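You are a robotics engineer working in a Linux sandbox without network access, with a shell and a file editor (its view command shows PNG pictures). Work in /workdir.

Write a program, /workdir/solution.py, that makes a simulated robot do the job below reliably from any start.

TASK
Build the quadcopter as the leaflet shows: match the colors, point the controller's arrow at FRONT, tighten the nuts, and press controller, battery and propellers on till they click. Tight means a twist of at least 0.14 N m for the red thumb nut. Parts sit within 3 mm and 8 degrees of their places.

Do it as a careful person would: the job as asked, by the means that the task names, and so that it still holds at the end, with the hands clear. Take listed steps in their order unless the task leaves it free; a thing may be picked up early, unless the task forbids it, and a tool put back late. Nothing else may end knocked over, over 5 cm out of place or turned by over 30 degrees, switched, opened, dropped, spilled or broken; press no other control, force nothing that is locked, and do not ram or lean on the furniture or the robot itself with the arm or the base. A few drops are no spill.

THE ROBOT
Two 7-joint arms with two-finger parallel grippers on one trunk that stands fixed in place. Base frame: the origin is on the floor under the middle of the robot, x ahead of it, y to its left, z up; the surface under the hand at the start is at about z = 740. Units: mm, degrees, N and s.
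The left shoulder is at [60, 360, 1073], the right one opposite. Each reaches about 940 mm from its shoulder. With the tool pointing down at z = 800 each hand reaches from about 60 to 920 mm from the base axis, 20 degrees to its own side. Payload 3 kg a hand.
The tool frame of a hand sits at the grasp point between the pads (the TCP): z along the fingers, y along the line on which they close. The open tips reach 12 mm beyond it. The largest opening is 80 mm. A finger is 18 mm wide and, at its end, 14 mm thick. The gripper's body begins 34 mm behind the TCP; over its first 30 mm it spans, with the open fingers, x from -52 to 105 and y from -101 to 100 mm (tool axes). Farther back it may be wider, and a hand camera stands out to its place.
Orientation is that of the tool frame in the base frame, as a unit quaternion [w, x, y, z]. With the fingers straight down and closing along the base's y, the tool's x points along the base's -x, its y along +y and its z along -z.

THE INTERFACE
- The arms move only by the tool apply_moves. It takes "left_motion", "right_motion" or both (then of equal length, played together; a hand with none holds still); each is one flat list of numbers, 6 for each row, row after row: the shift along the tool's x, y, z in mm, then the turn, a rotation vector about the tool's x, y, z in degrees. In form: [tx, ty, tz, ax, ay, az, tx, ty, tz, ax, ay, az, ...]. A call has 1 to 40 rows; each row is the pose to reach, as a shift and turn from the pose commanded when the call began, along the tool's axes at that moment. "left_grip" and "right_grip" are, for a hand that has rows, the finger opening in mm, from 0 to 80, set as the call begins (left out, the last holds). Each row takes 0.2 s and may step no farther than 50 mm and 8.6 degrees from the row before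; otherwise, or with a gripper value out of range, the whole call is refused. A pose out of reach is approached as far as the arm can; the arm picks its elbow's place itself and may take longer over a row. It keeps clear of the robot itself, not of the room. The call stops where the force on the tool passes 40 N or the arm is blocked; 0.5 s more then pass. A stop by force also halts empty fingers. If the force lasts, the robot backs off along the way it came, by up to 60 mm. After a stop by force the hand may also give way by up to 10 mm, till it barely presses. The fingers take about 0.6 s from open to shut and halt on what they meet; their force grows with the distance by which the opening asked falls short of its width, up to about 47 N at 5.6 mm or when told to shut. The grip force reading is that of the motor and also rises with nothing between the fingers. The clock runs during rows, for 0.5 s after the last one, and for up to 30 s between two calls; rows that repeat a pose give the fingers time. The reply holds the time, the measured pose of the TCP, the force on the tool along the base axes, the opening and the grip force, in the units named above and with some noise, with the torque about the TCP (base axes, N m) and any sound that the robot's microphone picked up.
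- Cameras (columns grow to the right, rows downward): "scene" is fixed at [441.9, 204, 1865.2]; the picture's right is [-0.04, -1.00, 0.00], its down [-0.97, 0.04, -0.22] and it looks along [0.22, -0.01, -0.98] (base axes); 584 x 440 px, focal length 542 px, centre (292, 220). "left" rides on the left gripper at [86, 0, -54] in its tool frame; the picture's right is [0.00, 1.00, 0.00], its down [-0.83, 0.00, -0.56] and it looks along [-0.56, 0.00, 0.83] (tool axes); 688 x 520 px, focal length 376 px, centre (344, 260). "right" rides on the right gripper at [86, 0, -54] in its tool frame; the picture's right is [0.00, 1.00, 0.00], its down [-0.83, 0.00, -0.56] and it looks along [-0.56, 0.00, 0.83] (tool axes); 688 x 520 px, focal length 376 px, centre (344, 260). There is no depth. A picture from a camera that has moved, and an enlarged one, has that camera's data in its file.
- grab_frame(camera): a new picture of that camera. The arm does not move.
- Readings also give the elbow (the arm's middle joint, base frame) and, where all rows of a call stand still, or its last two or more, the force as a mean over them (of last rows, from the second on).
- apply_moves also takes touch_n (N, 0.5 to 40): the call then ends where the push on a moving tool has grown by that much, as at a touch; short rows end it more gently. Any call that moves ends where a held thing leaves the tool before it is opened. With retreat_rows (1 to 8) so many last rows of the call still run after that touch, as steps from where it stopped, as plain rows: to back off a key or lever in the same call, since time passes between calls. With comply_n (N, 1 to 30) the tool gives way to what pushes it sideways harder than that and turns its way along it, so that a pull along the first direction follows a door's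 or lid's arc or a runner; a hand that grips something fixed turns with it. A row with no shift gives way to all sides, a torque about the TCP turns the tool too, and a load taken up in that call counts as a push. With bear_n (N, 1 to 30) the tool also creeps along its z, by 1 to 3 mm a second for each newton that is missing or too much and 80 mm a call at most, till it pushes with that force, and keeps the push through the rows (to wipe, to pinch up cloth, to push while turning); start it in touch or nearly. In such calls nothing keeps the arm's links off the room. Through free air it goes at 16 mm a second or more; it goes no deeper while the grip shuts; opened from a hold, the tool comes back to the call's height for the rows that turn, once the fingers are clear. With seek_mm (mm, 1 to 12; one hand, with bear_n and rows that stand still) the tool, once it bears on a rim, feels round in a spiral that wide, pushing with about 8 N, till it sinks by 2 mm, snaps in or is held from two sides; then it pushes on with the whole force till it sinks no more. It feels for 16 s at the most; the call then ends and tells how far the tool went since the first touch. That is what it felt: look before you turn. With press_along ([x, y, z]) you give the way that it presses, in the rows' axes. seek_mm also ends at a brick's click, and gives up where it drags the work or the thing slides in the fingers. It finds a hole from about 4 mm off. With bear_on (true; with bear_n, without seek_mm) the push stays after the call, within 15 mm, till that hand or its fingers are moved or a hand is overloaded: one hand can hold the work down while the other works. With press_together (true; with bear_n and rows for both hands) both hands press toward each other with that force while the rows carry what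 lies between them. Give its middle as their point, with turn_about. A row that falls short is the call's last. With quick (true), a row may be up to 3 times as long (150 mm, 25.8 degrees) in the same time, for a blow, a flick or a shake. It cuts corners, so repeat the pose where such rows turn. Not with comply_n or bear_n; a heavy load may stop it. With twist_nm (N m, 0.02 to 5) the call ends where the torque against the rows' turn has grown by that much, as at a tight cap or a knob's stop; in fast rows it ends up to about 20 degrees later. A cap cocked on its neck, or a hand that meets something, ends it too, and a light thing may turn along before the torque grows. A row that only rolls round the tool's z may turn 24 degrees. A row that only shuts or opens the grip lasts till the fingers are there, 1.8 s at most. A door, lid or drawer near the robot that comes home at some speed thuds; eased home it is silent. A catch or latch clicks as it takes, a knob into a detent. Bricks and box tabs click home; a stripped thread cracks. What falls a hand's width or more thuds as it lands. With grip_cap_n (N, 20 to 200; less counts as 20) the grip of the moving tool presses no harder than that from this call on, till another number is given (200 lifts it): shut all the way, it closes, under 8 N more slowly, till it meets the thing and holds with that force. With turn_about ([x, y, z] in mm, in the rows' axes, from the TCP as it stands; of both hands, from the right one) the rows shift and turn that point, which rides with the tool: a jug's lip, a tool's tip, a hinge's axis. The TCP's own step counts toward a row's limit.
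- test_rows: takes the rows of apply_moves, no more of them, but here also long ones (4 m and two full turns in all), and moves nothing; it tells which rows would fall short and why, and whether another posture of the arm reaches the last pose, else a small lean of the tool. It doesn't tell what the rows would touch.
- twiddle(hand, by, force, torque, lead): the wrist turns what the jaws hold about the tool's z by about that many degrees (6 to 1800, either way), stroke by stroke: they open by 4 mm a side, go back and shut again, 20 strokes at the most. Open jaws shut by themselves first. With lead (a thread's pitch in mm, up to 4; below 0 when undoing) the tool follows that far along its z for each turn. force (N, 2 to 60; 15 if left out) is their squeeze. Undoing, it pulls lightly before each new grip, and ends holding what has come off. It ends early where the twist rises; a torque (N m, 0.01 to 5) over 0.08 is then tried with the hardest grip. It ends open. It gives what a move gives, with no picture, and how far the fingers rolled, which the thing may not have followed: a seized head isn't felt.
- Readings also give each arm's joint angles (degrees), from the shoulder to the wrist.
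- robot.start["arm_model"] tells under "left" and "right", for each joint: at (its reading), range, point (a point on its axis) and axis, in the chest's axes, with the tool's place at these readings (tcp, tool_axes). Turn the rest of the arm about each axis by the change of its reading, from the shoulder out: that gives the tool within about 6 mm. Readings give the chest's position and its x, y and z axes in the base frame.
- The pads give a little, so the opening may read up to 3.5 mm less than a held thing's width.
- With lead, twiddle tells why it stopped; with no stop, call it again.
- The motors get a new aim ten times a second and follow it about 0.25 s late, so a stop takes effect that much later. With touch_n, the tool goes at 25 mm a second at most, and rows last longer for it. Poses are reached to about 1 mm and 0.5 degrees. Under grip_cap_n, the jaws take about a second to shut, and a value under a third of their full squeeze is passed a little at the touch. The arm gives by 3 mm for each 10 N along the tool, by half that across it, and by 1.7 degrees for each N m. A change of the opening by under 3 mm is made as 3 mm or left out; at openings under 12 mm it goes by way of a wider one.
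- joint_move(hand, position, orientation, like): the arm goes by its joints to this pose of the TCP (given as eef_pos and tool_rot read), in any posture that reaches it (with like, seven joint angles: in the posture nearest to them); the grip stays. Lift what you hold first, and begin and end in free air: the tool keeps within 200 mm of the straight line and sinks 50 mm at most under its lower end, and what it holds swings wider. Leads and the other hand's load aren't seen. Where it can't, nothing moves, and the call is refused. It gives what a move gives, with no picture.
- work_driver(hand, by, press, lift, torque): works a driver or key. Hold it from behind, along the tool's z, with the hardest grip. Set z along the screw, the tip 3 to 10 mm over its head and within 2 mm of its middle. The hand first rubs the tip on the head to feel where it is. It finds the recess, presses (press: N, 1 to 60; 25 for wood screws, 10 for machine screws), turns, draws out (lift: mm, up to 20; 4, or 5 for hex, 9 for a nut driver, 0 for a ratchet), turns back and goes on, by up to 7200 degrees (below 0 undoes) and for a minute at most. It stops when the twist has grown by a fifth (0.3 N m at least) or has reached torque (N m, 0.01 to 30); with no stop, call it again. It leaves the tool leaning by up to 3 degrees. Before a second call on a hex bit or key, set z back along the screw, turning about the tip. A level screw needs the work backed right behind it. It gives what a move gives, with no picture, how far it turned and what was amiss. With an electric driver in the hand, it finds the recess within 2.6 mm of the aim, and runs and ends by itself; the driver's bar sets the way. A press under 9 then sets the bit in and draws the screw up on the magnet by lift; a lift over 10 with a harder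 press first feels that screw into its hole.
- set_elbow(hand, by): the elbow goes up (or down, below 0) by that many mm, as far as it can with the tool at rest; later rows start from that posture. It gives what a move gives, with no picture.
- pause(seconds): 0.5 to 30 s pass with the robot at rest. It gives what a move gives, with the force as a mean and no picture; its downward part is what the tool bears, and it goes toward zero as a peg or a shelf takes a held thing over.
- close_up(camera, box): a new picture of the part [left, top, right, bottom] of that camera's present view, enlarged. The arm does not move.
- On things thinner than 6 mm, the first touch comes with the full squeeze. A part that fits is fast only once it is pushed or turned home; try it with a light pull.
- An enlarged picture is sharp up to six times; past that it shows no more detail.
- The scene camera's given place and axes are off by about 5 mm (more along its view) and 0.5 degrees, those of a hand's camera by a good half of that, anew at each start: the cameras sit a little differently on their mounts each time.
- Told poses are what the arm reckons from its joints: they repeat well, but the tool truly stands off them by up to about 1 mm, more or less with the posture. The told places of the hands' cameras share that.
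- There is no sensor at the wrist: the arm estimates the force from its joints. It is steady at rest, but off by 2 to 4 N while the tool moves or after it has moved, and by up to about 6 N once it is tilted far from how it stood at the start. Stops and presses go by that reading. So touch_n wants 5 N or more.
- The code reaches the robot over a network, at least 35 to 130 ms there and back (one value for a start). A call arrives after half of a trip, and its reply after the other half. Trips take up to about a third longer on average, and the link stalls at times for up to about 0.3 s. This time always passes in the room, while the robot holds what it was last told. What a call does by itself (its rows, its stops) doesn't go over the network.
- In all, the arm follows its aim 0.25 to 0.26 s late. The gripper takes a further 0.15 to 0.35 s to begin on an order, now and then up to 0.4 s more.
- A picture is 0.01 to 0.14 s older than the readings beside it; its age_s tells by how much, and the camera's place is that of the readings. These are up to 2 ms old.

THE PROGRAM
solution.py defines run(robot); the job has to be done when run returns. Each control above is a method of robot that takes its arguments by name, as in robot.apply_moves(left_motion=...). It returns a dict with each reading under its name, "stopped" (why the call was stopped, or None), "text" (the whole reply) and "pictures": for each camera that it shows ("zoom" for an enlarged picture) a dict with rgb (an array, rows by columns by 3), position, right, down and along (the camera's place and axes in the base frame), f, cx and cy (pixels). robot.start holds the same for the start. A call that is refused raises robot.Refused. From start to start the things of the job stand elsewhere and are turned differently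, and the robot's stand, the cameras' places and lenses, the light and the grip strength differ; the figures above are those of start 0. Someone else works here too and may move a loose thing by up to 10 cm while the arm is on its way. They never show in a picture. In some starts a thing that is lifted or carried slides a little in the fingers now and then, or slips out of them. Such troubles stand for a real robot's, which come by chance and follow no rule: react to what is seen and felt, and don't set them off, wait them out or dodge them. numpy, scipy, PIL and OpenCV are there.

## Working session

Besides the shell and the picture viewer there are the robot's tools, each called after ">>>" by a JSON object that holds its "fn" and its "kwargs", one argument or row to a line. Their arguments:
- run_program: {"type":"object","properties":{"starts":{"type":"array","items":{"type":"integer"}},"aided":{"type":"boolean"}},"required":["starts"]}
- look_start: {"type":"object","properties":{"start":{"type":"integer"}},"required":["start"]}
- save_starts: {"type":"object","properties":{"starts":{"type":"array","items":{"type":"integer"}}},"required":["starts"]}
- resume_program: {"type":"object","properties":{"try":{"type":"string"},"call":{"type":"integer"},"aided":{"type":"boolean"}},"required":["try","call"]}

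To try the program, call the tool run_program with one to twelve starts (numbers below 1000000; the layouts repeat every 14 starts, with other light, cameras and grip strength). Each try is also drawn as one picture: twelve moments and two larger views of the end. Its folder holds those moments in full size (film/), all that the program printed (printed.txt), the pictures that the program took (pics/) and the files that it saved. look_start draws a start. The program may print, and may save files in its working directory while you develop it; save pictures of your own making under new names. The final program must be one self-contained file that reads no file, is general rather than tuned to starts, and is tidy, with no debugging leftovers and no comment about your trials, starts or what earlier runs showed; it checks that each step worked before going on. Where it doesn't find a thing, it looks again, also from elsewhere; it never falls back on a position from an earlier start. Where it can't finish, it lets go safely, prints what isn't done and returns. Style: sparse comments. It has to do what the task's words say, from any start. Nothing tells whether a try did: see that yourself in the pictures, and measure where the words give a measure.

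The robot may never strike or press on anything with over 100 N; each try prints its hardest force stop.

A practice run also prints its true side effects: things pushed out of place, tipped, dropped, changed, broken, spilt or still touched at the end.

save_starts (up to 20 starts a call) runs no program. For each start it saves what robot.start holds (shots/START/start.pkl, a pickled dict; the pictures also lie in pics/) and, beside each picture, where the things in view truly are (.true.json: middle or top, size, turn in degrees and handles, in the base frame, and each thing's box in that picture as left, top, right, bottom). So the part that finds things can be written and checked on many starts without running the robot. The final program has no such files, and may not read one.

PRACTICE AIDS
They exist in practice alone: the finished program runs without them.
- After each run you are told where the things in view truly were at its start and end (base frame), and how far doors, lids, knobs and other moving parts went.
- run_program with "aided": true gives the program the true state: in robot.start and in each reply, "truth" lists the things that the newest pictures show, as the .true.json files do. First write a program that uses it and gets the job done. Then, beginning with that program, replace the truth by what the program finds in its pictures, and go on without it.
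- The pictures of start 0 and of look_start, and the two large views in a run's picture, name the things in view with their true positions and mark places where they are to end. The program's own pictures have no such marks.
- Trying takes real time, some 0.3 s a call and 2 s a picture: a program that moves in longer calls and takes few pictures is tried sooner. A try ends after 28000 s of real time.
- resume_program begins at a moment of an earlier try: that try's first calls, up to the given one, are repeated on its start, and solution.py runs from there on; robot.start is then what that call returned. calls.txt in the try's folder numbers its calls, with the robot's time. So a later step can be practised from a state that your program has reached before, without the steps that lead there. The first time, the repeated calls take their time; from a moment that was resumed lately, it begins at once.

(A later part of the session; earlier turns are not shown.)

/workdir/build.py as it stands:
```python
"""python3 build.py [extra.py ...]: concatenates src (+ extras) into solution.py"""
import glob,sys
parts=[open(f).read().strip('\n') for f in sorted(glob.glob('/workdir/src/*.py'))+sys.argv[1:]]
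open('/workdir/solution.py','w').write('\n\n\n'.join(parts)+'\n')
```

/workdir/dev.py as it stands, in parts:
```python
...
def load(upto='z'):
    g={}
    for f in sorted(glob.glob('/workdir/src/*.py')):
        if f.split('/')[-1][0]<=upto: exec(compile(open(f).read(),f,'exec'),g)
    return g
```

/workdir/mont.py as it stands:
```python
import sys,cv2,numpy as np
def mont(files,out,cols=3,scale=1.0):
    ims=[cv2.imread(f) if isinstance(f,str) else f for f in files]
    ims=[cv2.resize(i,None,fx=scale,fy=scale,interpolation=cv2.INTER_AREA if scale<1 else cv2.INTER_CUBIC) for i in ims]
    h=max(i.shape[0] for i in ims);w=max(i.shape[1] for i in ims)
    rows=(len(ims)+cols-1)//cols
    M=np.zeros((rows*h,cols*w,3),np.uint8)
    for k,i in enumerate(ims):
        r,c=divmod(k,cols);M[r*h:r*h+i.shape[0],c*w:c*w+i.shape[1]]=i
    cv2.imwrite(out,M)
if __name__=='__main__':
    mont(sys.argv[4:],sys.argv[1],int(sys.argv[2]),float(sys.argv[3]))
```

>>> {"fn": "run_program", "kwargs": {
  "starts": [0,1,2,3,4,5,6]
}}

```text
start 0: the program ran to its end; ended at 31 s after 30 calls; force stops 0; side effects: none; picture: runs/007_start0/film.png
truly, at the start (base frame, mm): quadcopter belly plate middle [681.0, 82.0, 773.0], turned -47.0 degrees; orange motor arm middle [667.0, 586.0, 763.0], turned 41.0 degrees; deck spacer middle [677.0, 394.0, 758.0], turned 132.0 degrees; blue motor arm middle [768.0, 464.0, 777.0], turned 0.0 degrees; deck spacer middle [818.0, 499.0, 758.0], turned -89.0 degrees; orange motor arm middle [825.0, 306.0, 758.0], turned 83.0 degrees; deck spacer middle [678.0, 449.0, 758.0], turned -27.0 degrees; blue motor arm middle [768.0, 406.0, 777.0], turned 0.0 degrees; deck spacer middle [611.0, 441.0, 758.0], turned 149.0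 degrees; battery deck middle [643.0, -93.0, 754.0], turned -109.0 degrees; orange propeller middle [762.0, -155.0, 757.0], turned -2.0 degrees; red thumb nut middle [655.0, -241.0, 758.0], turned -92.0 degrees; blue propeller middle [764.0, -97.0, 757.0], turned -2.0 degrees; red thumb nut middle [653.0, -291.0, 758.0], turned -92.0 degrees; orange propeller middle [760.0, -213.0, 757.0], turned -2.0 degrees; red thumb nut middle [601.0, -239.0, 758.0], turned -92.0 degrees
truly, at the end (base frame, mm): quadcopter belly plate middle [681.0, 82.0, 773.0], turned -47.0 degrees; orange motor arm middle [667.0, 586.0, 763.0], turned 41.0 degrees; deck spacer middle [677.0, 394.0, 758.0], turned 132.0 degrees; blue motor arm middle [768.0, 464.0, 777.0], turned 0.0 degrees; deck spacer middle [818.0, 499.0, 758.0], turned -89.0 degrees; orange motor arm middle [825.0, 306.0, 758.0], turned 83.0 degrees; deck spacer middle [678.0, 449.0, 758.0], turned -27.0 degrees; blue motor arm middle [768.0, 406.0, 777.0], turned 0.0 degrees; deck spacer middle [611.0, 441.0, 758.0], turned 149.0 degrees; battery deck middle [643.0, -93.0, 754.0], turned -109.0 degrees; orange propeller middle [762.0, -155.0, 757.0], turned -2.0 degrees; red thumb nut middle [655.0, -241.0, 758.0], turned -92.0 degrees; blue propeller middle [764.0, -97.0, 757.0], turned -2.0 degrees; red thumb nut middle [653.0, -291.0, 758.0], turned -92.0 degrees; orange propeller middle [760.0, -213.0, 757.0], turned -2.0 degrees; red thumb nut middle [601.0, -239.0, 758.0], turned -92.0 degrees
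dict_keys(['stopped', 'text', 'taken', 'pictures']) [[5.7, -15.8, 6.8, 144.4, 2.3, 51.3, 10.8], [19.1, -4.1, 4.9, 123.7, 0.4, 60.4, 23.7], [15.3, 14.3, 9.9, 111.3, -31.3, 29.0, -131.8], [15.3, 14.3, 9.9, 111.3, -31.3, 29.0, -131.8], [-2.9, 4.4, 8.1, 126.7, -9.9, 17.8, -166.8], [-2.9, 4.4, 8.1, 126.7, -9.9, 17.8, -166.8], [-14.1, 7.0, 0.6, 123.7, -3.5, 17.3, -176.4], [-14.1, 7.0, 0.6, 123.7, -3.5, 17.3, -176.4], [-14.1, 7.0, 0.6, 123.7, -3.5, 17.3, -176.4], [-14.1, 7.0, 0.6, 123.7, -3.5, 17.3, -176.4], [14.3, 6.9, -26.0, 124.5, 0.0, 17.8, -175.1], [14.3, 6.9, -26.0, 124.5, 0.0, 17.8, -175.1], [23.0, 5.1, -16.9, 126.2, -7.7, 18.1, -166.3], [23.0, 5.1, -16.9, 126.2, -7.7, 18.1, -166.3], [41.3, 14.6, -17.2, 111.6, -20.1, 27.5, -138.1], [41.3, 14.6, -17.2, 111.6, -20.1, 27.5, -138.1], [41.3, 14.6, -17.2, 111.6, -20.1, 27.5, -138.1], [41.3, 14.6, -17.2, 111.6, -20.1, 27.5, -138.1]]

start 1: the program ran to its end; ended at 29 s after 30 calls; force stops 0; side effects: none; picture: runs/007_start1/film.png
truly, at the start (base frame, mm): quadcopter belly plate middle [661.0, 19.0, 773.0], turned -63.0 degrees; orange motor arm middle [750.0, 407.0, 775.0], turned 27.0 degrees; deck spacer middle [612.0, 300.0, 758.0], turned 121.0 degrees; blue motor arm middle [768.0, 314.0, 777.0], turned 0.0 degrees; deck spacer middle [687.0, 236.0, 758.0], turned -46.0 degrees; orange motor arm middle [731.0, 153.0, 764.0], turned 28.0 degrees; deck spacer middle [607.0, 355.0, 758.0], turned -64.0 degrees; blue motor arm middle [768.0, 256.0, 777.0], turned 0.0 degrees; deck spacer middle [669.0, 268.0, 758.0], turned -81.0 degrees; battery deck middle [627.0, -247.0, 754.0], turned -163.0 degrees; orange propeller middle [785.0, -316.0, 757.0], turned -1.0 degrees; red thumb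 nut middle [680.0, -403.0, 758.0], turned -91.0 degrees; blue propeller middle [787.0, -258.0, 757.0], turned -1.0 degrees; red thumb nut middle [679.0, -453.0, 758.0], turned -91.0 degrees; orange propeller middle [784.0, -374.0, 757.0], turned -1.0 degrees; red thumb nut middle [626.0, -402.0, 758.0], turned -91.0 degrees
truly, at the end (base frame, mm): quadcopter belly plate middle [661.0, 19.0, 773.0], turned -63.0 degrees; orange motor arm middle [750.0, 407.0, 775.0], turned 27.0 degrees; deck spacer middle [612.0, 300.0, 758.0], turned 121.0 degrees; blue motor arm middle [768.0, 314.0, 777.0], turned 0.0 degrees; deck spacer middle [687.0, 236.0, 758.0], turned -46.0 degrees; orange motor arm middle [731.0, 153.0, 764.0], turned 28.0 degrees; deck spacer middle [607.0, 355.0, 758.0], turned -64.0 degrees; blue motor arm middle [768.0, 256.0, 777.0], turned 0.0 degrees; deck spacer middle [669.0, 268.0, 758.0], turned -81.0 degrees; battery deck middle [627.0, -247.0, 754.0], turned -163.0 degrees; orange propeller middle [785.0, -316.0, 757.0], turned -1.0 degrees; red thumb nut middle [680.0, -403.0, 758.0], turned -91.0 degrees; blue propeller middle [787.0, -258.0, 757.0], turned -1.0 degrees; red thumb nut middle [679.0, -453.0, 758.0], turned -91.0 degrees; orange propeller middle [784.0, -374.0, 757.0], turned -1.0 degrees; red thumb nut middle [626.0, -402.0, 758.0], turned -91.0 degrees

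start 2: the program ran to its end; ended at 30 s after 30 calls; force stops 0; side effects: none; picture: runs/007_start2/film.png
truly, at the start (base frame, mm): quadcopter belly plate middle [800.0, 131.0, 773.0], turned -79.0 degrees; orange motor arm middle [805.0, 635.0, 760.0], turned -64.0 degrees; deck spacer middle [736.0, 530.0, 758.0], turned -18.0 degrees; blue motor arm middle [818.0, 464.0, 777.0], turned 0.0 degrees; deck spacer middle [699.0, 591.0, 750.0], turned 98.0 degrees; orange motor arm middle [857.0, 333.0, 763.0], turned -1.0 degrees; deck spacer middle [713.0, 486.0, 758.0], turned 167.0 degrees; blue motor arm middle [818.0, 406.0, 777.0], turned 0.0 degrees; deck spacer middle [723.0, 430.0, 758.0], turned -67.0 degrees; battery deck middle [669.0, -68.0, 754.0], turned 8.0 degrees; orange propeller middle [830.0, -158.0, 757.0], turned -7.0 degrees; red thumb nut middle [715.0, -233.0, 758.0], turned -97.0 degrees; blue propeller middle [837.0, -101.0, 757.0], turned -7.0 degrees; red thumb nut middle [697.0, -301.0, 758.0], turned -117.0 degrees; orange propeller middle [822.0, -216.0, 757.0], turned -7.0 degrees; red thumb nut middle [662.0, -226.0, 758.0], turned -97.0 degrees
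truly, at the end (base frame, mm): quadcopter belly plate middle [800.0, 131.0, 773.0], turned -79.0 degrees; orange motor arm middle [805.0, 635.0, 760.0], turned -64.0 degrees; deck spacer middle [736.0, 530.0, 758.0], turned -18.0 degrees; blue motor arm middle [818.0, 464.0, 777.0], turned 0.0 degrees; deck spacer middle [699.0, 591.0, 750.0], turned 98.0 degrees; orange motor arm middle [857.0, 333.0, 763.0], turned -1.0 degrees; deck spacer middle [713.0, 486.0, 758.0], turned 167.0 degrees; blue motor arm middle [818.0, 406.0, 777.0], turned 0.0 degrees; deck spacer middle [723.0, 430.0, 758.0], turned -67.0 degrees; battery deck middle [669.0, -68.0, 754.0], turned 8.0 degrees; orange propeller middle [830.0, -158.0, 757.0], turned -7.0 degrees; red thumb nut middle [715.0, -233.0, 758.0], turned -97.0 degrees; blue propeller middle [837.0, -101.0, 757.0], turned -7.0 degrees; red thumb nut middle [697.0, -301.0, 758.0], turned -117.0 degrees; orange propeller middle [822.0, -216.0, 757.0], turned -7.0 degrees; red thumb nut middle [662.0, -226.0, 758.0], turned -97.0 degrees

start 3: the program ran to its end; ended at 30 s after 30 calls; force stops 0; side effects: none; picture: runs/007_start3/film.png
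truly, at the start (base frame, mm): quadcopter belly plate middle [746.0, 103.0, 773.0], turned -179.0 degrees; orange motor arm middle [827.0, 509.0, 763.0], turned 99.0 degrees; deck spacer middle [646.0, 413.0, 758.0], turned 88.0 degrees; blue motor arm middle [768.0, 414.0, 777.0], turned 0.0 degrees; deck spacer middle [687.0, 387.0, 758.0], turned -33.0 degrees; orange motor arm middle [854.0, 268.0, 760.0], turned -127.0 degrees; deck spacer middle [671.0, 529.0, 750.0], turned 78.0 degrees; blue motor arm middle [768.0, 356.0, 777.0], turned 0.0 degrees; deck spacer middle [613.0, 485.0, 758.0], turned -33.0 degrees; battery deck middle [635.0, -160.0, 754.0], turned -88.0 degrees; orange propeller middle [767.0, -207.0, 757.0], turned 2.0 degrees; red thumb nut middle [665.0, -299.0, 758.0], turned -88.0 degrees; blue propeller middle [765.0, -149.0, 757.0], turned 2.0 degrees; red thumb nut middle [667.0, -349.0, 758.0], turned -88.0 degrees; orange propeller middle [768.0, -265.0, 757.0], turned 2.0 degrees; red thumb nut middle [611.0, -301.0, 758.0], turned -88.0 degrees
truly, at the end (base frame, mm): quadcopter belly plate middle [746.0, 103.0, 773.0], turned -179.0 degrees; orange motor arm middle [827.0, 509.0, 763.0], turned 99.0 degrees; deck spacer middle [646.0, 413.0, 758.0], turned 88.0 degrees; blue motor arm middle [768.0, 414.0, 777.0], turned 0.0 degrees; deck spacer middle [687.0, 387.0, 758.0], turned -33.0 degrees; orange motor arm middle [854.0, 268.0, 760.0], turned -127.0 degrees; deck spacer middle [671.0, 529.0, 750.0], turned 78.0 degrees; blue motor arm middle [768.0, 356.0, 777.0], turned 0.0 degrees; deck spacer middle [613.0, 485.0, 758.0], turned -33.0 degrees; battery deck middle [635.0, -160.0, 754.0], turned -88.0 degrees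; orange propeller middle [767.0, -207.0, 757.0], turned 2.0 degrees; red thumb nut middle [665.0, -299.0, 758.0], turned -88.0 degrees; blue propeller middle [765.0, -149.0, 757.0], turned 2.0 degrees; red thumb nut middle [667.0, -349.0, 758.0], turned -88.0 degrees; orange propeller middle [768.0, -265.0, 757.0], turned 2.0 degrees; red thumb nut middle [611.0, -301.0, 758.0], turned -88.0 degrees

start 4: the program ran to its end; ended at 32 s after 30 calls; force stops 0; side effects: none; picture: runs/007_start4/film.png
truly, at the start (base frame, mm): quadcopter belly plate middle [694.0, 144.0, 773.0], turned 141.0 degrees; orange motor arm middle [761.0, 465.0, 777.0], turned -2.0 degrees; deck spacer middle [696.0, 540.0, 750.0], turned -30.0 degrees; blue motor arm middle [638.0, 357.0, 768.0], turned 178.0 degrees; deck spacer middle [799.0, 551.0, 750.0], turned 160.0 degrees; orange motor arm middle [867.0, 343.0, 760.0], turned 109.0 degrees; deck spacer middle [833.0, 546.0, 750.0], turned -75.0 degrees; blue motor arm middle [579.0, 518.0, 758.0], turned -73.0 degrees; deck spacer middle [675.0, 466.0, 758.0], turned 58.0 degrees; battery deck middle [653.0, -159.0, 754.0], turned -87.0 degrees; orange propeller middle [785.0, -203.0, 757.0], turned 3.0 degrees; red thumb nut middle [686.0, -297.0, 758.0], turned -87.0 degrees; blue propeller middle [782.0, -145.0, 757.0], turned 3.0 degrees; red thumb nut middle [704.0, -343.0, 758.0], turned 24.0 degrees; orange propeller middle [788.0, -261.0, 757.0], turned 3.0 degrees; red thumb nut middle [632.0, -300.0, 758.0], turned -87.0 degrees
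truly, at the end (base frame, mm): quadcopter belly plate middle [694.0, 144.0, 773.0], turned 141.0 degrees; orange motor arm middle [761.0, 465.0, 777.0], turned -2.0 degrees; deck spacer middle [696.0, 540.0, 750.0], turned -30.0 degrees; blue motor arm middle [638.0, 357.0, 768.0], turned 178.0 degrees; deck spacer middle [799.0, 551.0, 750.0], turned 160.0 degrees; orange motor arm middle [867.0, 343.0, 760.0], turned 109.0 degrees; deck spacer middle [833.0, 546.0, 750.0], turned -75.0 degrees; blue motor arm middle [579.0, 518.0, 758.0], turned -73.0 degrees; deck spacer middle [675.0, 466.0, 758.0], turned 58.0 degrees; battery deck middle [653.0, -159.0, 754.0], turned -87.0 degrees; orange propeller middle [785.0, -203.0, 757.0], turned 3.0 degrees; red thumb nut middle [686.0, -297.0, 758.0], turned -87.0 degrees; blue propeller middle [782.0, -145.0, 757.0], turned 3.0 degrees; red thumb nut middle [704.0, -343.0, 758.0], turned 24.0 degrees; orange propeller middle [788.0, -261.0, 757.0], turned 3.0 degrees; red thumb nut middle [632.0, -300.0, 758.0], turned -87.0 degrees

start 5: the program ran to its end; ended at 29 s after 30 calls; force stops 0; side effects: none; picture: runs/007_start5/film.png
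truly, at the start (base frame, mm): quadcopter belly plate middle [694.0, -29.0, 773.0], turned -175.0 degrees; orange motor arm middle [772.0, 366.0, 777.0], turned -1.0 degrees; deck spacer middle [777.0, 443.0, 750.0], turned -151.0 degrees; blue motor arm middle [771.0, 308.0, 777.0], turned -1.0 degrees; deck spacer middle [611.0, 340.0, 758.0], turned 122.0 degrees; orange motor arm middle [739.0, 155.0, 768.0], turned 0.0 degrees; deck spacer middle [651.0, 364.0, 758.0], turned -108.0 degrees; blue motor arm middle [770.0, 250.0, 777.0], turned -1.0 degrees; deck spacer middle [759.0, 407.0, 758.0], turned 125.0 degrees; battery deck middle [646.0, -265.0, 754.0], turned -87.0 degrees; orange propeller middle [778.0, -309.0, 757.0], turned 3.0 degrees; red thumb nut middle [679.0, -403.0, 758.0], turned -87.0 degrees; blue propeller middle [775.0, -251.0, 757.0], turned 3.0 degrees; red thumb nut middle [680.0, -443.0, 758.0], turned -162.0 degrees; orange propeller middle [781.0, -367.0, 757.0], turned 3.0 degrees; red thumb nut middle [625.0, -406.0, 758.0], turned -87.0 degrees
truly, at the end (base frame, mm): quadcopter belly plate middle [694.0, -29.0, 773.0], turned -175.0 degrees; orange motor arm middle [772.0, 366.0, 777.0], turned -1.0 degrees; deck spacer middle [777.0, 443.0, 750.0], turned -151.0 degrees; blue motor arm middle [771.0, 308.0, 777.0], turned -1.0 degrees; deck spacer middle [611.0, 340.0, 758.0], turned 122.0 degrees; orange motor arm middle [739.0, 155.0, 768.0], turned 0.0 degrees; deck spacer middle [651.0, 364.0, 758.0], turned -108.0 degrees; blue motor arm middle [770.0, 250.0, 777.0], turned -1.0 degrees; deck spacer middle [759.0, 407.0, 758.0], turned 125.0 degrees; battery deck middle [646.0, -265.0, 754.0], turned -87.0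 degrees; orange propeller middle [778.0, -309.0, 757.0], turned 3.0 degrees; red thumb nut middle [679.0, -403.0, 758.0], turned -87.0 degrees; blue propeller middle [775.0, -251.0, 757.0], turned 3.0 degrees; red thumb nut middle [680.0, -443.0, 758.0], turned -162.0 degrees; orange propeller middle [781.0, -367.0, 757.0], turned 3.0 degrees; red thumb nut middle [625.0, -406.0, 758.0], turned -87.0 degrees

start 6: the program ran to its end; ended at 30 s after 30 calls; force stops 0; side effects: none; picture: runs/007_start6/film.png
truly, at the start (base frame, mm): quadcopter belly plate middle [713.0, 95.0, 773.0], turned 4.0 degrees; orange motor arm middle [716.0, 574.0, 775.0], turned 108.0 degrees; deck spacer middle [614.0, 507.0, 758.0], turned 179.0 degrees; blue motor arm middle [774.0, 600.0, 758.0], turned -99.0 degrees; deck spacer middle [609.0, 443.0, 758.0], turned -25.0 degrees; orange motor arm middle [750.0, 224.0, 753.0], turned 165.0 degrees; deck spacer middle [844.0, 474.0, 758.0], turned 51.0 degrees; blue motor arm middle [768.0, 406.0, 777.0], turned 0.0 degrees; deck spacer middle [641.0, 592.0, 750.0], turned -76.0 degrees; battery deck middle [638.0, -106.0, 754.0], turned -81.0 degrees; orange propeller middle [774.0, -136.0, 757.0], turned 9.0 degrees; red thumb nut middle [685.0, -240.0, 758.0], turned -81.0 degrees; blue propeller middle [765.0, -79.0, 757.0], turned 9.0 degrees; red thumb nut middle [690.0, -306.0, 758.0], turned -21.0 degrees; orange propeller middle [783.0, -193.0, 757.0], turned 9.0 degrees; red thumb nut middle [632.0, -248.0, 758.0], turned -81.0 degrees
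truly, at the end (base frame, mm): quadcopter belly plate middle [713.0, 95.0, 773.0], turned 4.0 degrees; orange motor arm middle [716.0, 574.0, 775.0], turned 108.0 degrees; deck spacer middle [614.0, 507.0, 758.0], turned 179.0 degrees; blue motor arm middle [774.0, 600.0, 758.0], turned -99.0 degrees; deck spacer middle [609.0, 443.0, 758.0], turned -25.0 degrees; orange motor arm middle [750.0, 224.0, 753.0], turned 165.0 degrees; deck spacer middle [844.0, 474.0, 758.0], turned 51.0 degrees; blue motor arm middle [768.0, 406.0, 777.0], turned 0.0 degrees; deck spacer middle [641.0, 592.0, 750.0], turned -76.0 degrees; battery deck middle [638.0, -106.0, 754.0], turned -81.0 degrees; orange propeller middle [774.0, -136.0, 757.0], turned 9.0 degrees; red thumb nut middle [685.0, -240.0, 758.0], turned -81.0 degrees; blue propeller middle [765.0, -79.0, 757.0], turned 9.0 degrees; red thumb nut middle [690.0, -306.0, 758.0], turned -21.0 degrees; orange propeller middle [783.0, -193.0, 757.0], turned 9.0 degrees; red thumb nut middle [632.0, -248.0, 758.0], turned -81.0 degrees
```

>>> {"fn": "run_program", "kwargs": {
  "starts": [7,8,9,10,11,12,13]
}}

```text
start 7: the program ran to its end; ended at 29 s after 30 calls; force stops 0; side effects: none; picture: runs/008_start7/film.png
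truly, at the start (base frame, mm): quadcopter belly plate middle [664.0, -97.0, 773.0], turned -139.0 degrees; orange motor arm middle [778.0, 316.0, 777.0], turned -3.0 degrees; deck spacer middle [562.0, 300.0, 750.0], turned -163.0 degrees; blue motor arm middle [776.0, 258.0, 777.0], turned -3.0 degrees; deck spacer middle [680.0, 211.0, 758.0], turned 84.0 degrees; orange motor arm middle [806.0, 30.0, 753.0], turned -1.0 degrees; deck spacer middle [694.0, 398.0, 750.0], turned -53.0 degrees; blue motor arm middle [806.0, 185.0, 766.0], turned 174.0 degrees; deck spacer middle [765.0, 396.0, 750.0], turned -126.0 degrees; battery deck middle [662.0, -318.0, 754.0], turned -87.0 degrees; orange propeller middle [794.0, -363.0, 757.0], turned 3.0 degrees; red thumb nut middle [694.0, -457.0, 758.0], turned -87.0 degrees; blue propeller middle [791.0, -305.0, 757.0], turned 3.0 degrees; red thumb nut middle [697.0, -507.0, 758.0], turned -87.0 degrees; orange propeller middle [790.0, -409.0, 755.0], turned 14.0 degrees; red thumb nut middle [640.0, -459.0, 758.0], turned -87.0 degrees
truly, at the end (base frame, mm): quadcopter belly plate middle [664.0, -97.0, 773.0], turned -139.0 degrees; orange motor arm middle [778.0, 316.0, 777.0], turned -3.0 degrees; deck spacer middle [562.0, 300.0, 750.0], turned -163.0 degrees; blue motor arm middle [776.0, 258.0, 777.0], turned -3.0 degrees; deck spacer middle [680.0, 211.0, 758.0], turned 84.0 degrees; orange motor arm middle [806.0, 30.0, 753.0], turned -1.0 degrees; deck spacer middle [694.0, 398.0, 750.0], turned -53.0 degrees; blue motor arm middle [806.0, 185.0, 766.0], turned 174.0 degrees; deck spacer middle [765.0, 396.0, 750.0], turned -126.0 degrees; battery deck middle [662.0, -318.0, 754.0], turned -87.0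 degrees; orange propeller middle [794.0, -363.0, 757.0], turned 3.0 degrees; red thumb nut middle [694.0, -457.0, 758.0], turned -87.0 degrees; blue propeller middle [791.0, -305.0, 757.0], turned 3.0 degrees; red thumb nut middle [697.0, -507.0, 758.0], turned -87.0 degrees; orange propeller middle [790.0, -409.0, 755.0], turned 14.0 degrees; red thumb nut middle [640.0, -459.0, 758.0], turned -87.0 degrees

start 8: the program ran to its end; ended at 31 s after 30 calls; force stops 0; side effects: none; picture: runs/008_start8/film.png
truly, at the start (base frame, mm): quadcopter belly plate middle [818.0, 161.0, 773.0], turned -92.0 degrees; orange motor arm middle [723.0, 588.0, 760.0], turned 166.0 degrees; deck spacer middle [695.0, 537.0, 758.0], turned -90.0 degrees; blue motor arm middle [877.0, 563.0, 763.0], turned 101.0 degrees; deck spacer middle [721.0, 493.0, 758.0], turned 114.0 degrees; orange motor arm middle [847.0, 259.0, 760.0], turned 146.0 degrees; deck spacer middle [684.0, 419.0, 758.0], turned 110.0 degrees; blue motor arm middle [805.0, 450.0, 777.0], turned 5.0 degrees; deck spacer middle [663.0, 478.0, 758.0], turned 118.0 degrees; battery deck middle [698.0, -99.0, 754.0], turned -85.0 degrees; orange propeller middle [832.0, -139.0, 757.0], turned 5.0 degrees; red thumb nut middle [754.0, -245.0, 758.0], turned 46.0 degrees; blue propeller middle [827.0, -81.0, 757.0], turned 5.0 degrees; red thumb nut middle [740.0, -286.0, 758.0], turned -85.0 degrees; orange propeller middle [837.0, -196.0, 757.0], turned 5.0 degrees; red thumb nut middle [682.0, -241.0, 758.0], turned -85.0 degrees
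truly, at the end (base frame, mm): quadcopter belly plate middle [818.0, 161.0, 773.0], turned -92.0 degrees; orange motor arm middle [723.0, 588.0, 760.0], turned 166.0 degrees; deck spacer middle [695.0, 537.0, 758.0], turned -90.0 degrees; blue motor arm middle [877.0, 563.0, 763.0], turned 101.0 degrees; deck spacer middle [721.0, 493.0, 758.0], turned 114.0 degrees; orange motor arm middle [847.0, 259.0, 760.0], turned 146.0 degrees; deck spacer middle [684.0, 419.0, 758.0], turned 110.0 degrees; blue motor arm middle [805.0, 450.0, 777.0], turned 5.0 degrees; deck spacer middle [663.0, 478.0, 758.0], turned 118.0 degrees; battery deck middle [698.0, -99.0, 754.0], turned -85.0 degrees; orange propeller middle [832.0, -139.0, 757.0], turned 5.0 degrees; red thumb nut middle [754.0, -245.0, 758.0], turned 46.0 degrees; blue propeller middle [827.0, -81.0, 757.0], turned 5.0 degrees; red thumb nut middle [740.0, -286.0, 758.0], turned -85.0 degrees; orange propeller middle [837.0, -196.0, 757.0], turned 5.0 degrees; red thumb nut middle [682.0, -241.0, 758.0], turned -85.0 degrees

start 9: the program ran to its end; ended at 32 s after 30 calls; force stops 0; side effects: none; picture: runs/008_start9/film.png
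truly, at the start (base frame, mm): quadcopter belly plate middle [732.0, 44.0, 773.0], turned 5.0 degrees; orange motor arm middle [867.0, 373.0, 764.0], turned -175.0 degrees; deck spacer middle [876.0, 438.0, 746.0], turned -1.0 degrees; blue motor arm middle [818.0, 314.0, 777.0], turned 0.0 degrees; deck spacer middle [685.0, 285.0, 758.0], turned 137.0 degrees; orange motor arm middle [921.0, 180.0, 753.0], turned -82.0 degrees; deck spacer middle [787.0, 428.0, 750.0], turned 87.0 degrees; blue motor arm middle [690.0, 400.0, 768.0], turned 176.0 degrees; deck spacer middle [660.0, 353.0, 758.0], turned -90.0 degrees; battery deck middle [679.0, -252.0, 754.0], turned -94.0 degrees; orange propeller middle [805.0, -311.0, 757.0], turned -4.0 degrees; red thumb nut middle [696.0, -393.0, 758.0], turned -94.0 degrees; blue propeller middle [809.0, -253.0, 757.0], turned -4.0 degrees; red thumb nut middle [704.0, -459.0, 758.0], turned 28.0 degrees; orange propeller middle [801.0, -369.0, 757.0], turned -4.0 degrees; red thumb nut middle [642.0, -390.0, 758.0], turned -94.0 degrees
truly, at the end (base frame, mm): quadcopter belly plate middle [732.0, 44.0, 773.0], turned 5.0 degrees; orange motor arm middle [867.0, 373.0, 764.0], turned -175.0 degrees; deck spacer middle [876.0, 438.0, 746.0], turned -1.0 degrees; blue motor arm middle [818.0, 314.0, 777.0], turned 0.0 degrees; deck spacer middle [685.0, 285.0, 758.0], turned 137.0 degrees; orange motor arm middle [921.0, 180.0, 753.0], turned -82.0 degrees; deck spacer middle [787.0, 428.0, 750.0], turned 87.0 degrees; blue motor arm middle [690.0, 400.0, 768.0], turned 176.0 degrees; deck spacer middle [660.0, 353.0, 758.0], turned -90.0 degrees; battery deck middle [679.0, -252.0, 754.0], turned -94.0 degrees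; orange propeller middle [805.0, -311.0, 757.0], turned -4.0 degrees; red thumb nut middle [696.0, -393.0, 758.0], turned -94.0 degrees; blue propeller middle [809.0, -253.0, 757.0], turned -4.0 degrees; red thumb nut middle [704.0, -459.0, 758.0], turned 28.0 degrees; orange propeller middle [801.0, -369.0, 757.0], turned -4.0 degrees; red thumb nut middle [642.0, -390.0, 758.0], turned -94.0 degrees

start 10: the program ran to its end; ended at 31 s after 30 calls; force stops 0; side effects: none; picture: runs/008_start10/film.png
truly, at the start (base frame, mm): quadcopter belly plate middle [745.0, -13.0, 773.0], turned -58.0 degrees; orange motor arm middle [741.0, 419.0, 763.0], turned 69.0 degrees; deck spacer middle [870.0, 443.0, 750.0], turned -178.0 degrees; blue motor arm middle [789.0, 263.0, 777.0], turned 78.0 degrees; deck spacer middle [866.0, 345.0, 758.0], turned 150.0 degrees; orange motor arm middle [800.0, 99.0, 753.0], turned 21.0 degrees; deck spacer middle [729.0, 312.0, 758.0], turned 113.0 degrees; blue motor arm middle [630.0, 223.0, 759.0], turned -13.0 degrees; deck spacer middle [685.0, 385.0, 758.0], turned -44.0 degrees; battery deck middle [655.0, -233.0, 754.0], turned 127.0 degrees; orange propeller middle [826.0, -283.0, 757.0], turned 5.0 degrees; red thumb nut middle [730.0, -381.0, 758.0], turned -85.0 degrees; blue propeller middle [821.0, -226.0, 757.0], turned 5.0 degrees; red thumb nut middle [752.0, -421.0, 758.0], turned 76.0 degrees; orange propeller middle [831.0, -341.0, 757.0], turned 5.0 degrees; red thumb nut middle [676.0, -386.0, 758.0], turned -85.0 degrees
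truly, at the end (base frame, mm): quadcopter belly plate middle [745.0, -13.0, 773.0], turned -58.0 degrees; orange motor arm middle [741.0, 419.0, 763.0], turned 69.0 degrees; deck spacer middle [870.0, 443.0, 750.0], turned -178.0 degrees; blue motor arm middle [789.0, 263.0, 777.0], turned 78.0 degrees; deck spacer middle [866.0, 345.0, 758.0], turned 150.0 degrees; orange motor arm middle [800.0, 99.0, 753.0], turned 21.0 degrees; deck spacer middle [729.0, 312.0, 758.0], turned 113.0 degrees; blue motor arm middle [630.0, 223.0, 759.0], turned -13.0 degrees; deck spacer middle [685.0, 385.0, 758.0], turned -44.0 degrees; battery deck middle [655.0, -233.0, 754.0], turned 127.0 degrees; orange propeller middle [826.0, -283.0, 757.0], turned 5.0 degrees; red thumb nut middle [730.0, -381.0, 758.0], turned -85.0 degrees; blue propeller middle [821.0, -226.0, 757.0], turned 5.0 degrees; red thumb nut middle [752.0, -421.0, 758.0], turned 76.0 degrees; orange propeller middle [831.0, -341.0, 757.0], turned 5.0 degrees; red thumb nut middle [676.0, -386.0, 758.0], turned -85.0 degrees

start 11: the program ran to its end; ended at 32 s after 30 calls; force stops 0; side effects: none; picture: runs/008_start11/film.png
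truly, at the start (base frame, mm): quadcopter belly plate middle [736.0, 9.0, 773.0], turned -72.0 degrees; orange motor arm middle [828.0, 499.0, 758.0], turned -99.0 degrees; deck spacer middle [680.0, 464.0, 758.0], turned 112.0 degrees; blue motor arm middle [856.0, 373.0, 766.0], turned -167.0 degrees; deck spacer middle [741.0, 498.0, 750.0], turned 150.0 degrees; orange motor arm middle [815.0, 147.0, 760.0], turned 98.0 degrees; deck spacer middle [728.0, 419.0, 758.0], turned 113.0 degrees; blue motor arm middle [818.0, 306.0, 777.0], turned 0.0 degrees; deck spacer middle [660.0, 365.0, 758.0], turned 19.0 degrees; battery deck middle [683.0, -206.0, 754.0], turned -88.0 degrees; orange propeller middle [815.0, -253.0, 757.0], turned 2.0 degrees; red thumb nut middle [714.0, -346.0, 758.0], turned -88.0 degrees; blue propeller middle [813.0, -195.0, 757.0], turned 2.0 degrees; red thumb nut middle [715.0, -395.0, 758.0], turned -88.0 degrees; orange propeller middle [817.0, -311.0, 757.0], turned 2.0 degrees; red thumb nut middle [660.0, -347.0, 758.0], turned -88.0 degrees
truly, at the end (base frame, mm): quadcopter belly plate middle [736.0, 9.0, 773.0], turned -72.0 degrees; orange motor arm middle [828.0, 499.0, 758.0], turned -99.0 degrees; deck spacer middle [680.0, 464.0, 758.0], turned 112.0 degrees; blue motor arm middle [856.0, 373.0, 766.0], turned -167.0 degrees; deck spacer middle [741.0, 498.0, 750.0], turned 150.0 degrees; orange motor arm middle [815.0, 147.0, 760.0], turned 98.0 degrees; deck spacer middle [728.0, 419.0, 758.0], turned 113.0 degrees; blue motor arm middle [818.0, 306.0, 777.0], turned 0.0 degrees; deck spacer middle [660.0, 365.0, 758.0], turned 19.0 degrees; battery deck middle [683.0, -206.0, 754.0], turned -88.0 degrees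; orange propeller middle [815.0, -253.0, 757.0], turned 2.0 degrees; red thumb nut middle [714.0, -346.0, 758.0], turned -88.0 degrees; blue propeller middle [813.0, -195.0, 757.0], turned 2.0 degrees; red thumb nut middle [715.0, -395.0, 758.0], turned -88.0 degrees; orange propeller middle [817.0, -311.0, 757.0], turned 2.0 degrees; red thumb nut middle [660.0, -347.0, 758.0], turned -88.0 degrees

start 12: the program ran to its end; ended at 32 s after 30 calls; force stops 0; side effects: none; picture: runs/008_start12/film.png
truly, at the start (base frame, mm): quadcopter belly plate middle [708.0, -30.0, 773.0], turned 119.0 degrees; orange motor arm middle [767.0, 483.0, 758.0], turned -99.0 degrees; deck spacer middle [830.0, 454.0, 758.0], turned 78.0 degrees; blue motor arm middle [767.0, 364.0, 777.0], turned 0.0 degrees; deck spacer middle [698.0, 464.0, 758.0], turned 117.0 degrees; orange motor arm middle [692.0, 214.0, 758.0], turned -64.0 degrees; deck spacer middle [712.0, 424.0, 758.0], turned -167.0 degrees; blue motor arm middle [767.0, 306.0, 777.0], turned 0.0 degrees; deck spacer middle [610.0, 473.0, 750.0], turned -19.0 degrees; battery deck middle [629.0, -203.0, 754.0], turned 25.0 degrees; orange propeller middle [796.0, -257.0, 757.0], turned 2.0 degrees; red thumb nut middle [695.0, -350.0, 758.0], turned -88.0 degrees; blue propeller middle [794.0, -199.0, 757.0], turned 2.0 degrees; red thumb nut middle [692.0, -409.0, 758.0], turned 4.0 degrees; orange propeller middle [798.0, -315.0, 757.0], turned 2.0 degrees; red thumb nut middle [642.0, -352.0, 758.0], turned -88.0 degrees
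truly, at the end (base frame, mm): quadcopter belly plate middle [708.0, -30.0, 773.0], turned 119.0 degrees; orange motor arm middle [767.0, 483.0, 758.0], turned -99.0 degrees; deck spacer middle [830.0, 454.0, 758.0], turned 78.0 degrees; blue motor arm middle [767.0, 364.0, 777.0], turned 0.0 degrees; deck spacer middle [698.0, 464.0, 758.0], turned 117.0 degrees; orange motor arm middle [692.0, 214.0, 758.0], turned -64.0 degrees; deck spacer middle [712.0, 424.0, 758.0], turned -167.0 degrees; blue motor arm middle [767.0, 306.0, 777.0], turned 0.0 degrees; deck spacer middle [610.0, 473.0, 750.0], turned -19.0 degrees; battery deck middle [629.0, -203.0, 754.0], turned 25.0 degrees; orange propeller middle [796.0, -257.0, 757.0], turned 2.0 degrees; red thumb nut middle [695.0, -350.0, 758.0], turned -88.0 degrees; blue propeller middle [794.0, -199.0, 757.0], turned 2.0 degrees; red thumb nut middle [692.0, -409.0, 758.0], turned 4.0 degrees; orange propeller middle [798.0, -315.0, 757.0], turned 2.0 degrees; red thumb nut middle [642.0, -352.0, 758.0], turned -88.0 degrees

start 13: the program ran to its end; ended at 31 s after 30 calls; force stops 0; side effects: none; picture: runs/008_start13/film.png
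truly, at the start (base frame, mm): quadcopter belly plate middle [747.0, 77.0, 773.0], turned -87.0 degrees; orange motor arm middle [815.0, 457.0, 768.0], turned -87.0 degrees; deck spacer middle [681.0, 467.0, 758.0], turned -60.0 degrees; blue motor arm middle [738.0, 560.0, 760.0], turned -7.0 degrees; deck spacer middle [676.0, 342.0, 758.0], turned -158.0 degrees; orange motor arm middle [840.0, 233.0, 756.0], turned 77.0 degrees; deck spacer middle [627.0, 544.0, 750.0], turned -58.0 degrees; blue motor arm middle [768.0, 356.0, 777.0], turned 0.0 degrees; deck spacer middle [616.0, 368.0, 758.0], turned -117.0 degrees; battery deck middle [628.0, -144.0, 754.0], turned -93.0 degrees; orange propeller middle [756.0, -201.0, 757.0], turned -3.0 degrees; red thumb nut middle [648.0, -285.0, 758.0], turned -93.0 degrees; blue propeller middle [758.0, -143.0, 757.0], turned -3.0 degrees; red thumb nut middle [645.0, -335.0, 758.0], turned -93.0 degrees; orange propeller middle [753.0, -258.0, 757.0], turned -3.0 degrees; red thumb nut middle [594.0, -282.0, 758.0], turned -93.0 degrees
truly, at the end (base frame, mm): quadcopter belly plate middle [747.0, 77.0, 773.0], turned -87.0 degrees; orange motor arm middle [815.0, 457.0, 768.0], turned -87.0 degrees; deck spacer middle [681.0, 467.0, 758.0], turned -60.0 degrees; blue motor arm middle [738.0, 560.0, 760.0], turned -7.0 degrees; deck spacer middle [676.0, 342.0, 758.0], turned -158.0 degrees; orange motor arm middle [840.0, 233.0, 756.0], turned 77.0 degrees; deck spacer middle [627.0, 544.0, 750.0], turned -58.0 degrees; blue motor arm middle [768.0, 356.0, 777.0], turned 0.0 degrees; deck spacer middle [616.0, 368.0, 758.0], turned -117.0 degrees; battery deck middle [628.0, -144.0, 754.0], turned -93.0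 degrees; orange propeller middle [756.0, -201.0, 757.0], turned -3.0 degrees; red thumb nut middle [648.0, -285.0, 758.0], turned -93.0 degrees; blue propeller middle [758.0, -143.0, 757.0], turned -3.0 degrees; red thumb nut middle [645.0, -335.0, 758.0], turned -93.0 degrees; orange propeller middle [753.0, -258.0, 757.0], turned -3.0 degrees; red thumb nut middle [594.0, -282.0, 758.0], turned -93.0 degrees
```

```bash
cd /workdir
cat > sv.py <<'E'
import pickle,glob,json,cv2,numpy as np
def log(n): return pickle.load(open(glob.glob(f'/workdir/runs/00[78]_start{n}/log.pkl')[0],'rb'))
def truth(n):
    T={}
    for c in ['scene','left','right']:
        for t in json.load(open(f'/workdir/shots/{n}/pics/000_{c}.true.json'))['things']: T[(t['name'],tuple(t['centre']))]=t
    return list(T.values())
def bgr(p): return np.ascontiguousarray(np.clip(p,0,255).astype(np.uint8)[...,::-1])
E
python3 - <<'E'
import sv
from mont import mont
L=sv.log(9)
mont([sv.bgr(l['pic']['rgb']) for l in L if l['tag']=='survey']+[sv.bgr(l['pic']['rgb']) for l in L if l['tag']=='survey2'][:3],'v/a.png',3,0.95)
E
```

```text
(no output)
```

View /workdir/v/a.png

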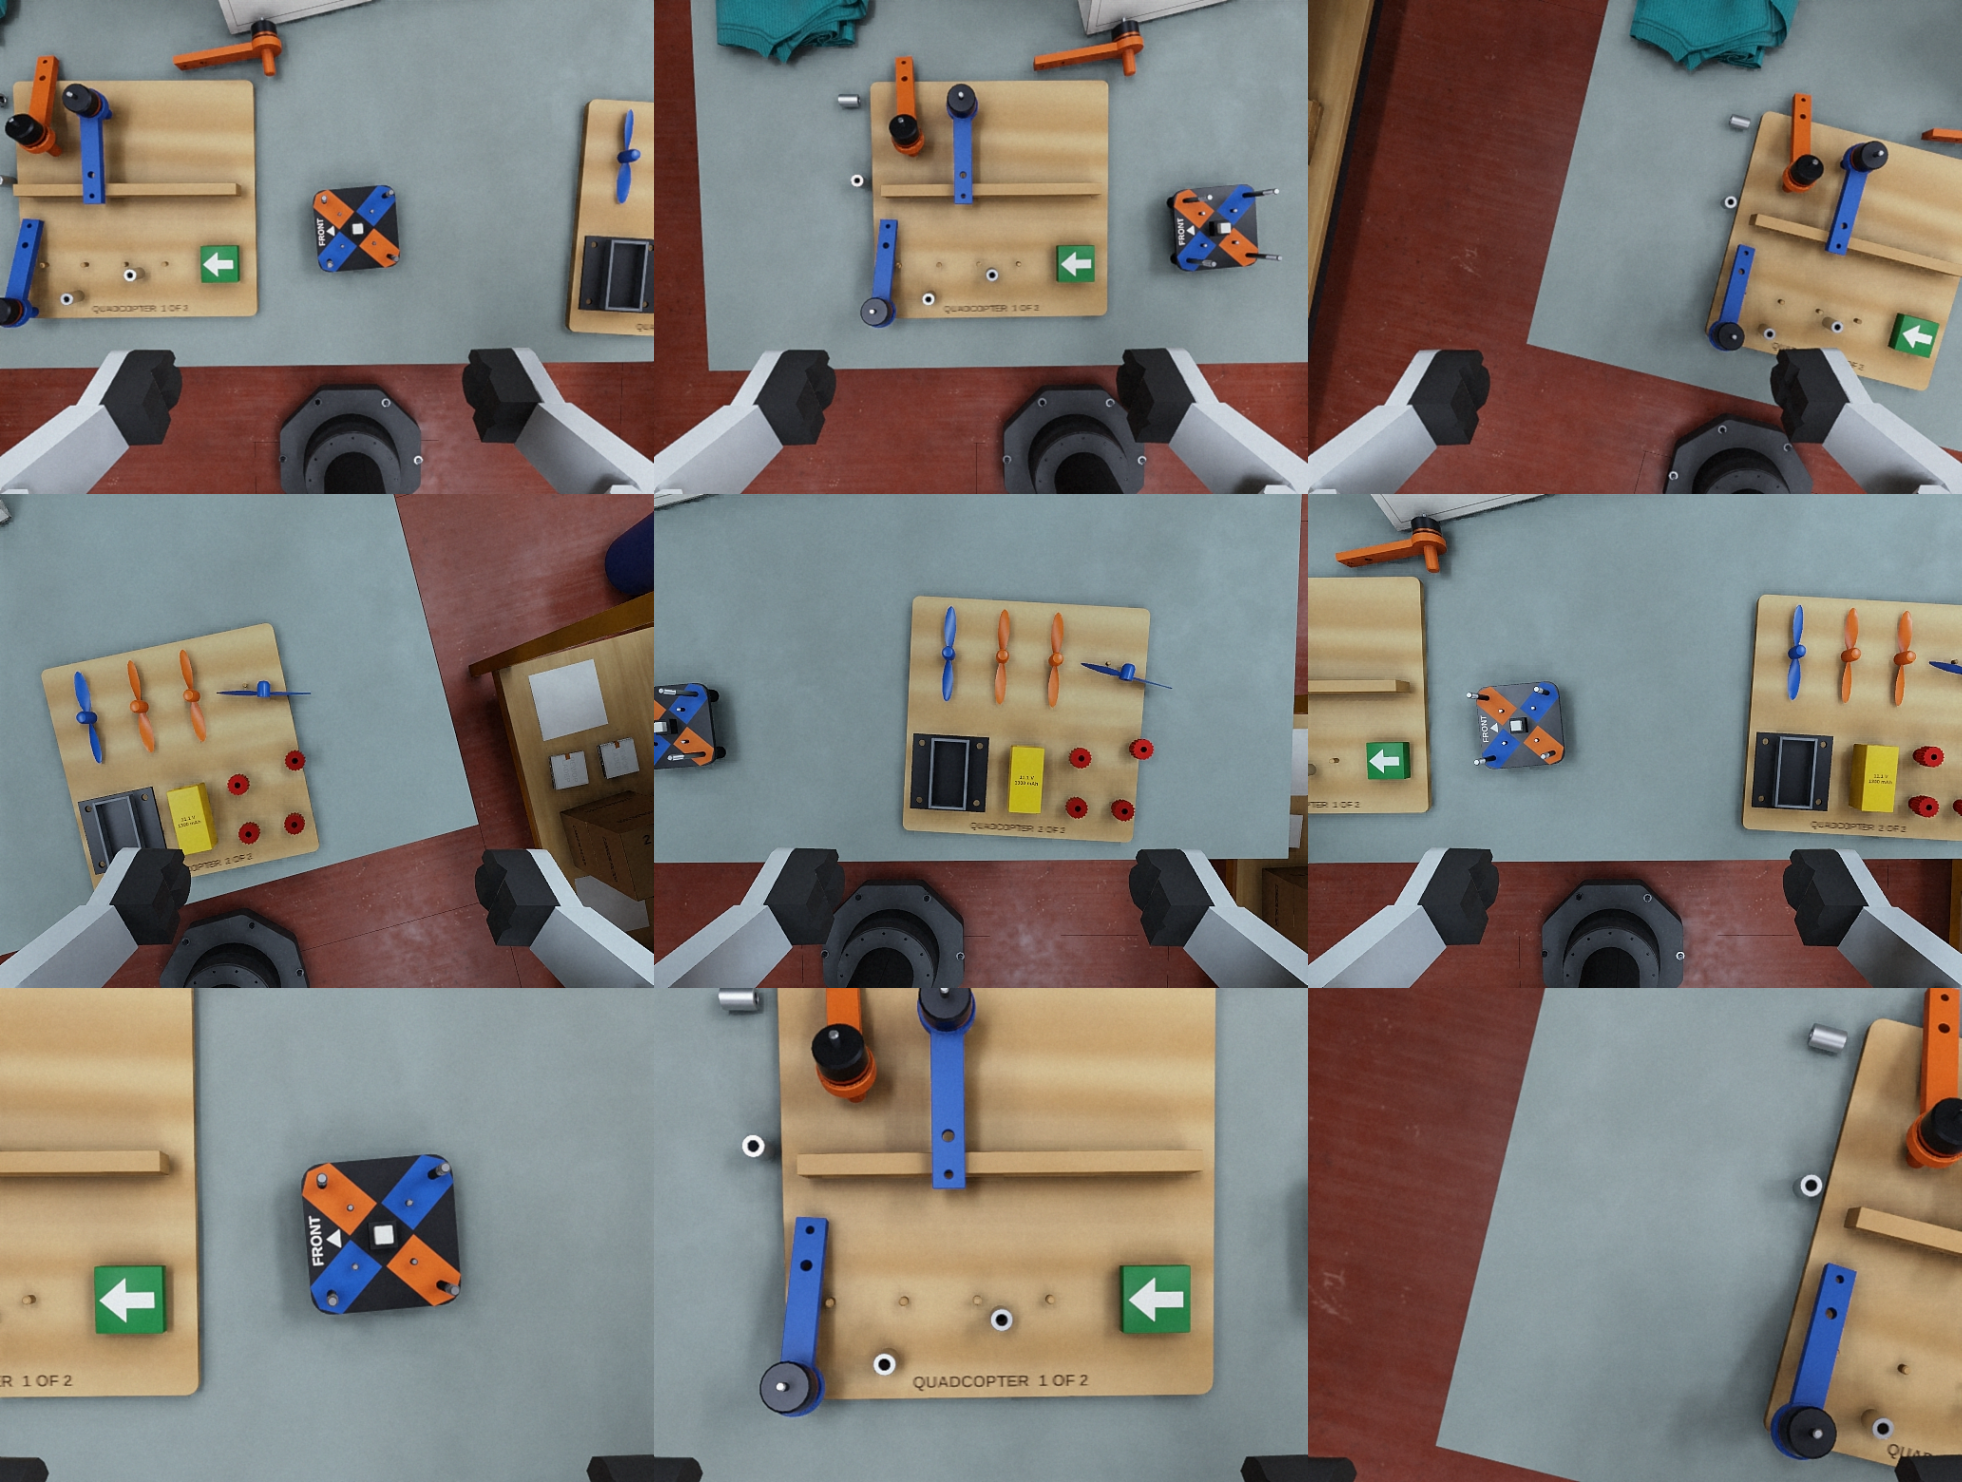

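```bash
cd /workdir && python3 - <<'E'
import sv
from mont import mont
a=[];b=[]
for n in range(14):
    S=[l for l in sv.log(n) if l['tag']=='survey']
    y=[t['centre'][1] for t in sv.truth(n) if 'deck'in t['name'] and 'battery' in t['name']][0]
    c=int(344+(-290-(y-85))*376/405*1.0)
    c=min(max(c,180),508)
    a.append(sv.bgr(S[4]['pic']['rgb'])[60:420,c-180:c+180])
mont(a,'v/a.png',5,1.05)
E
```

```text
(no output)
```

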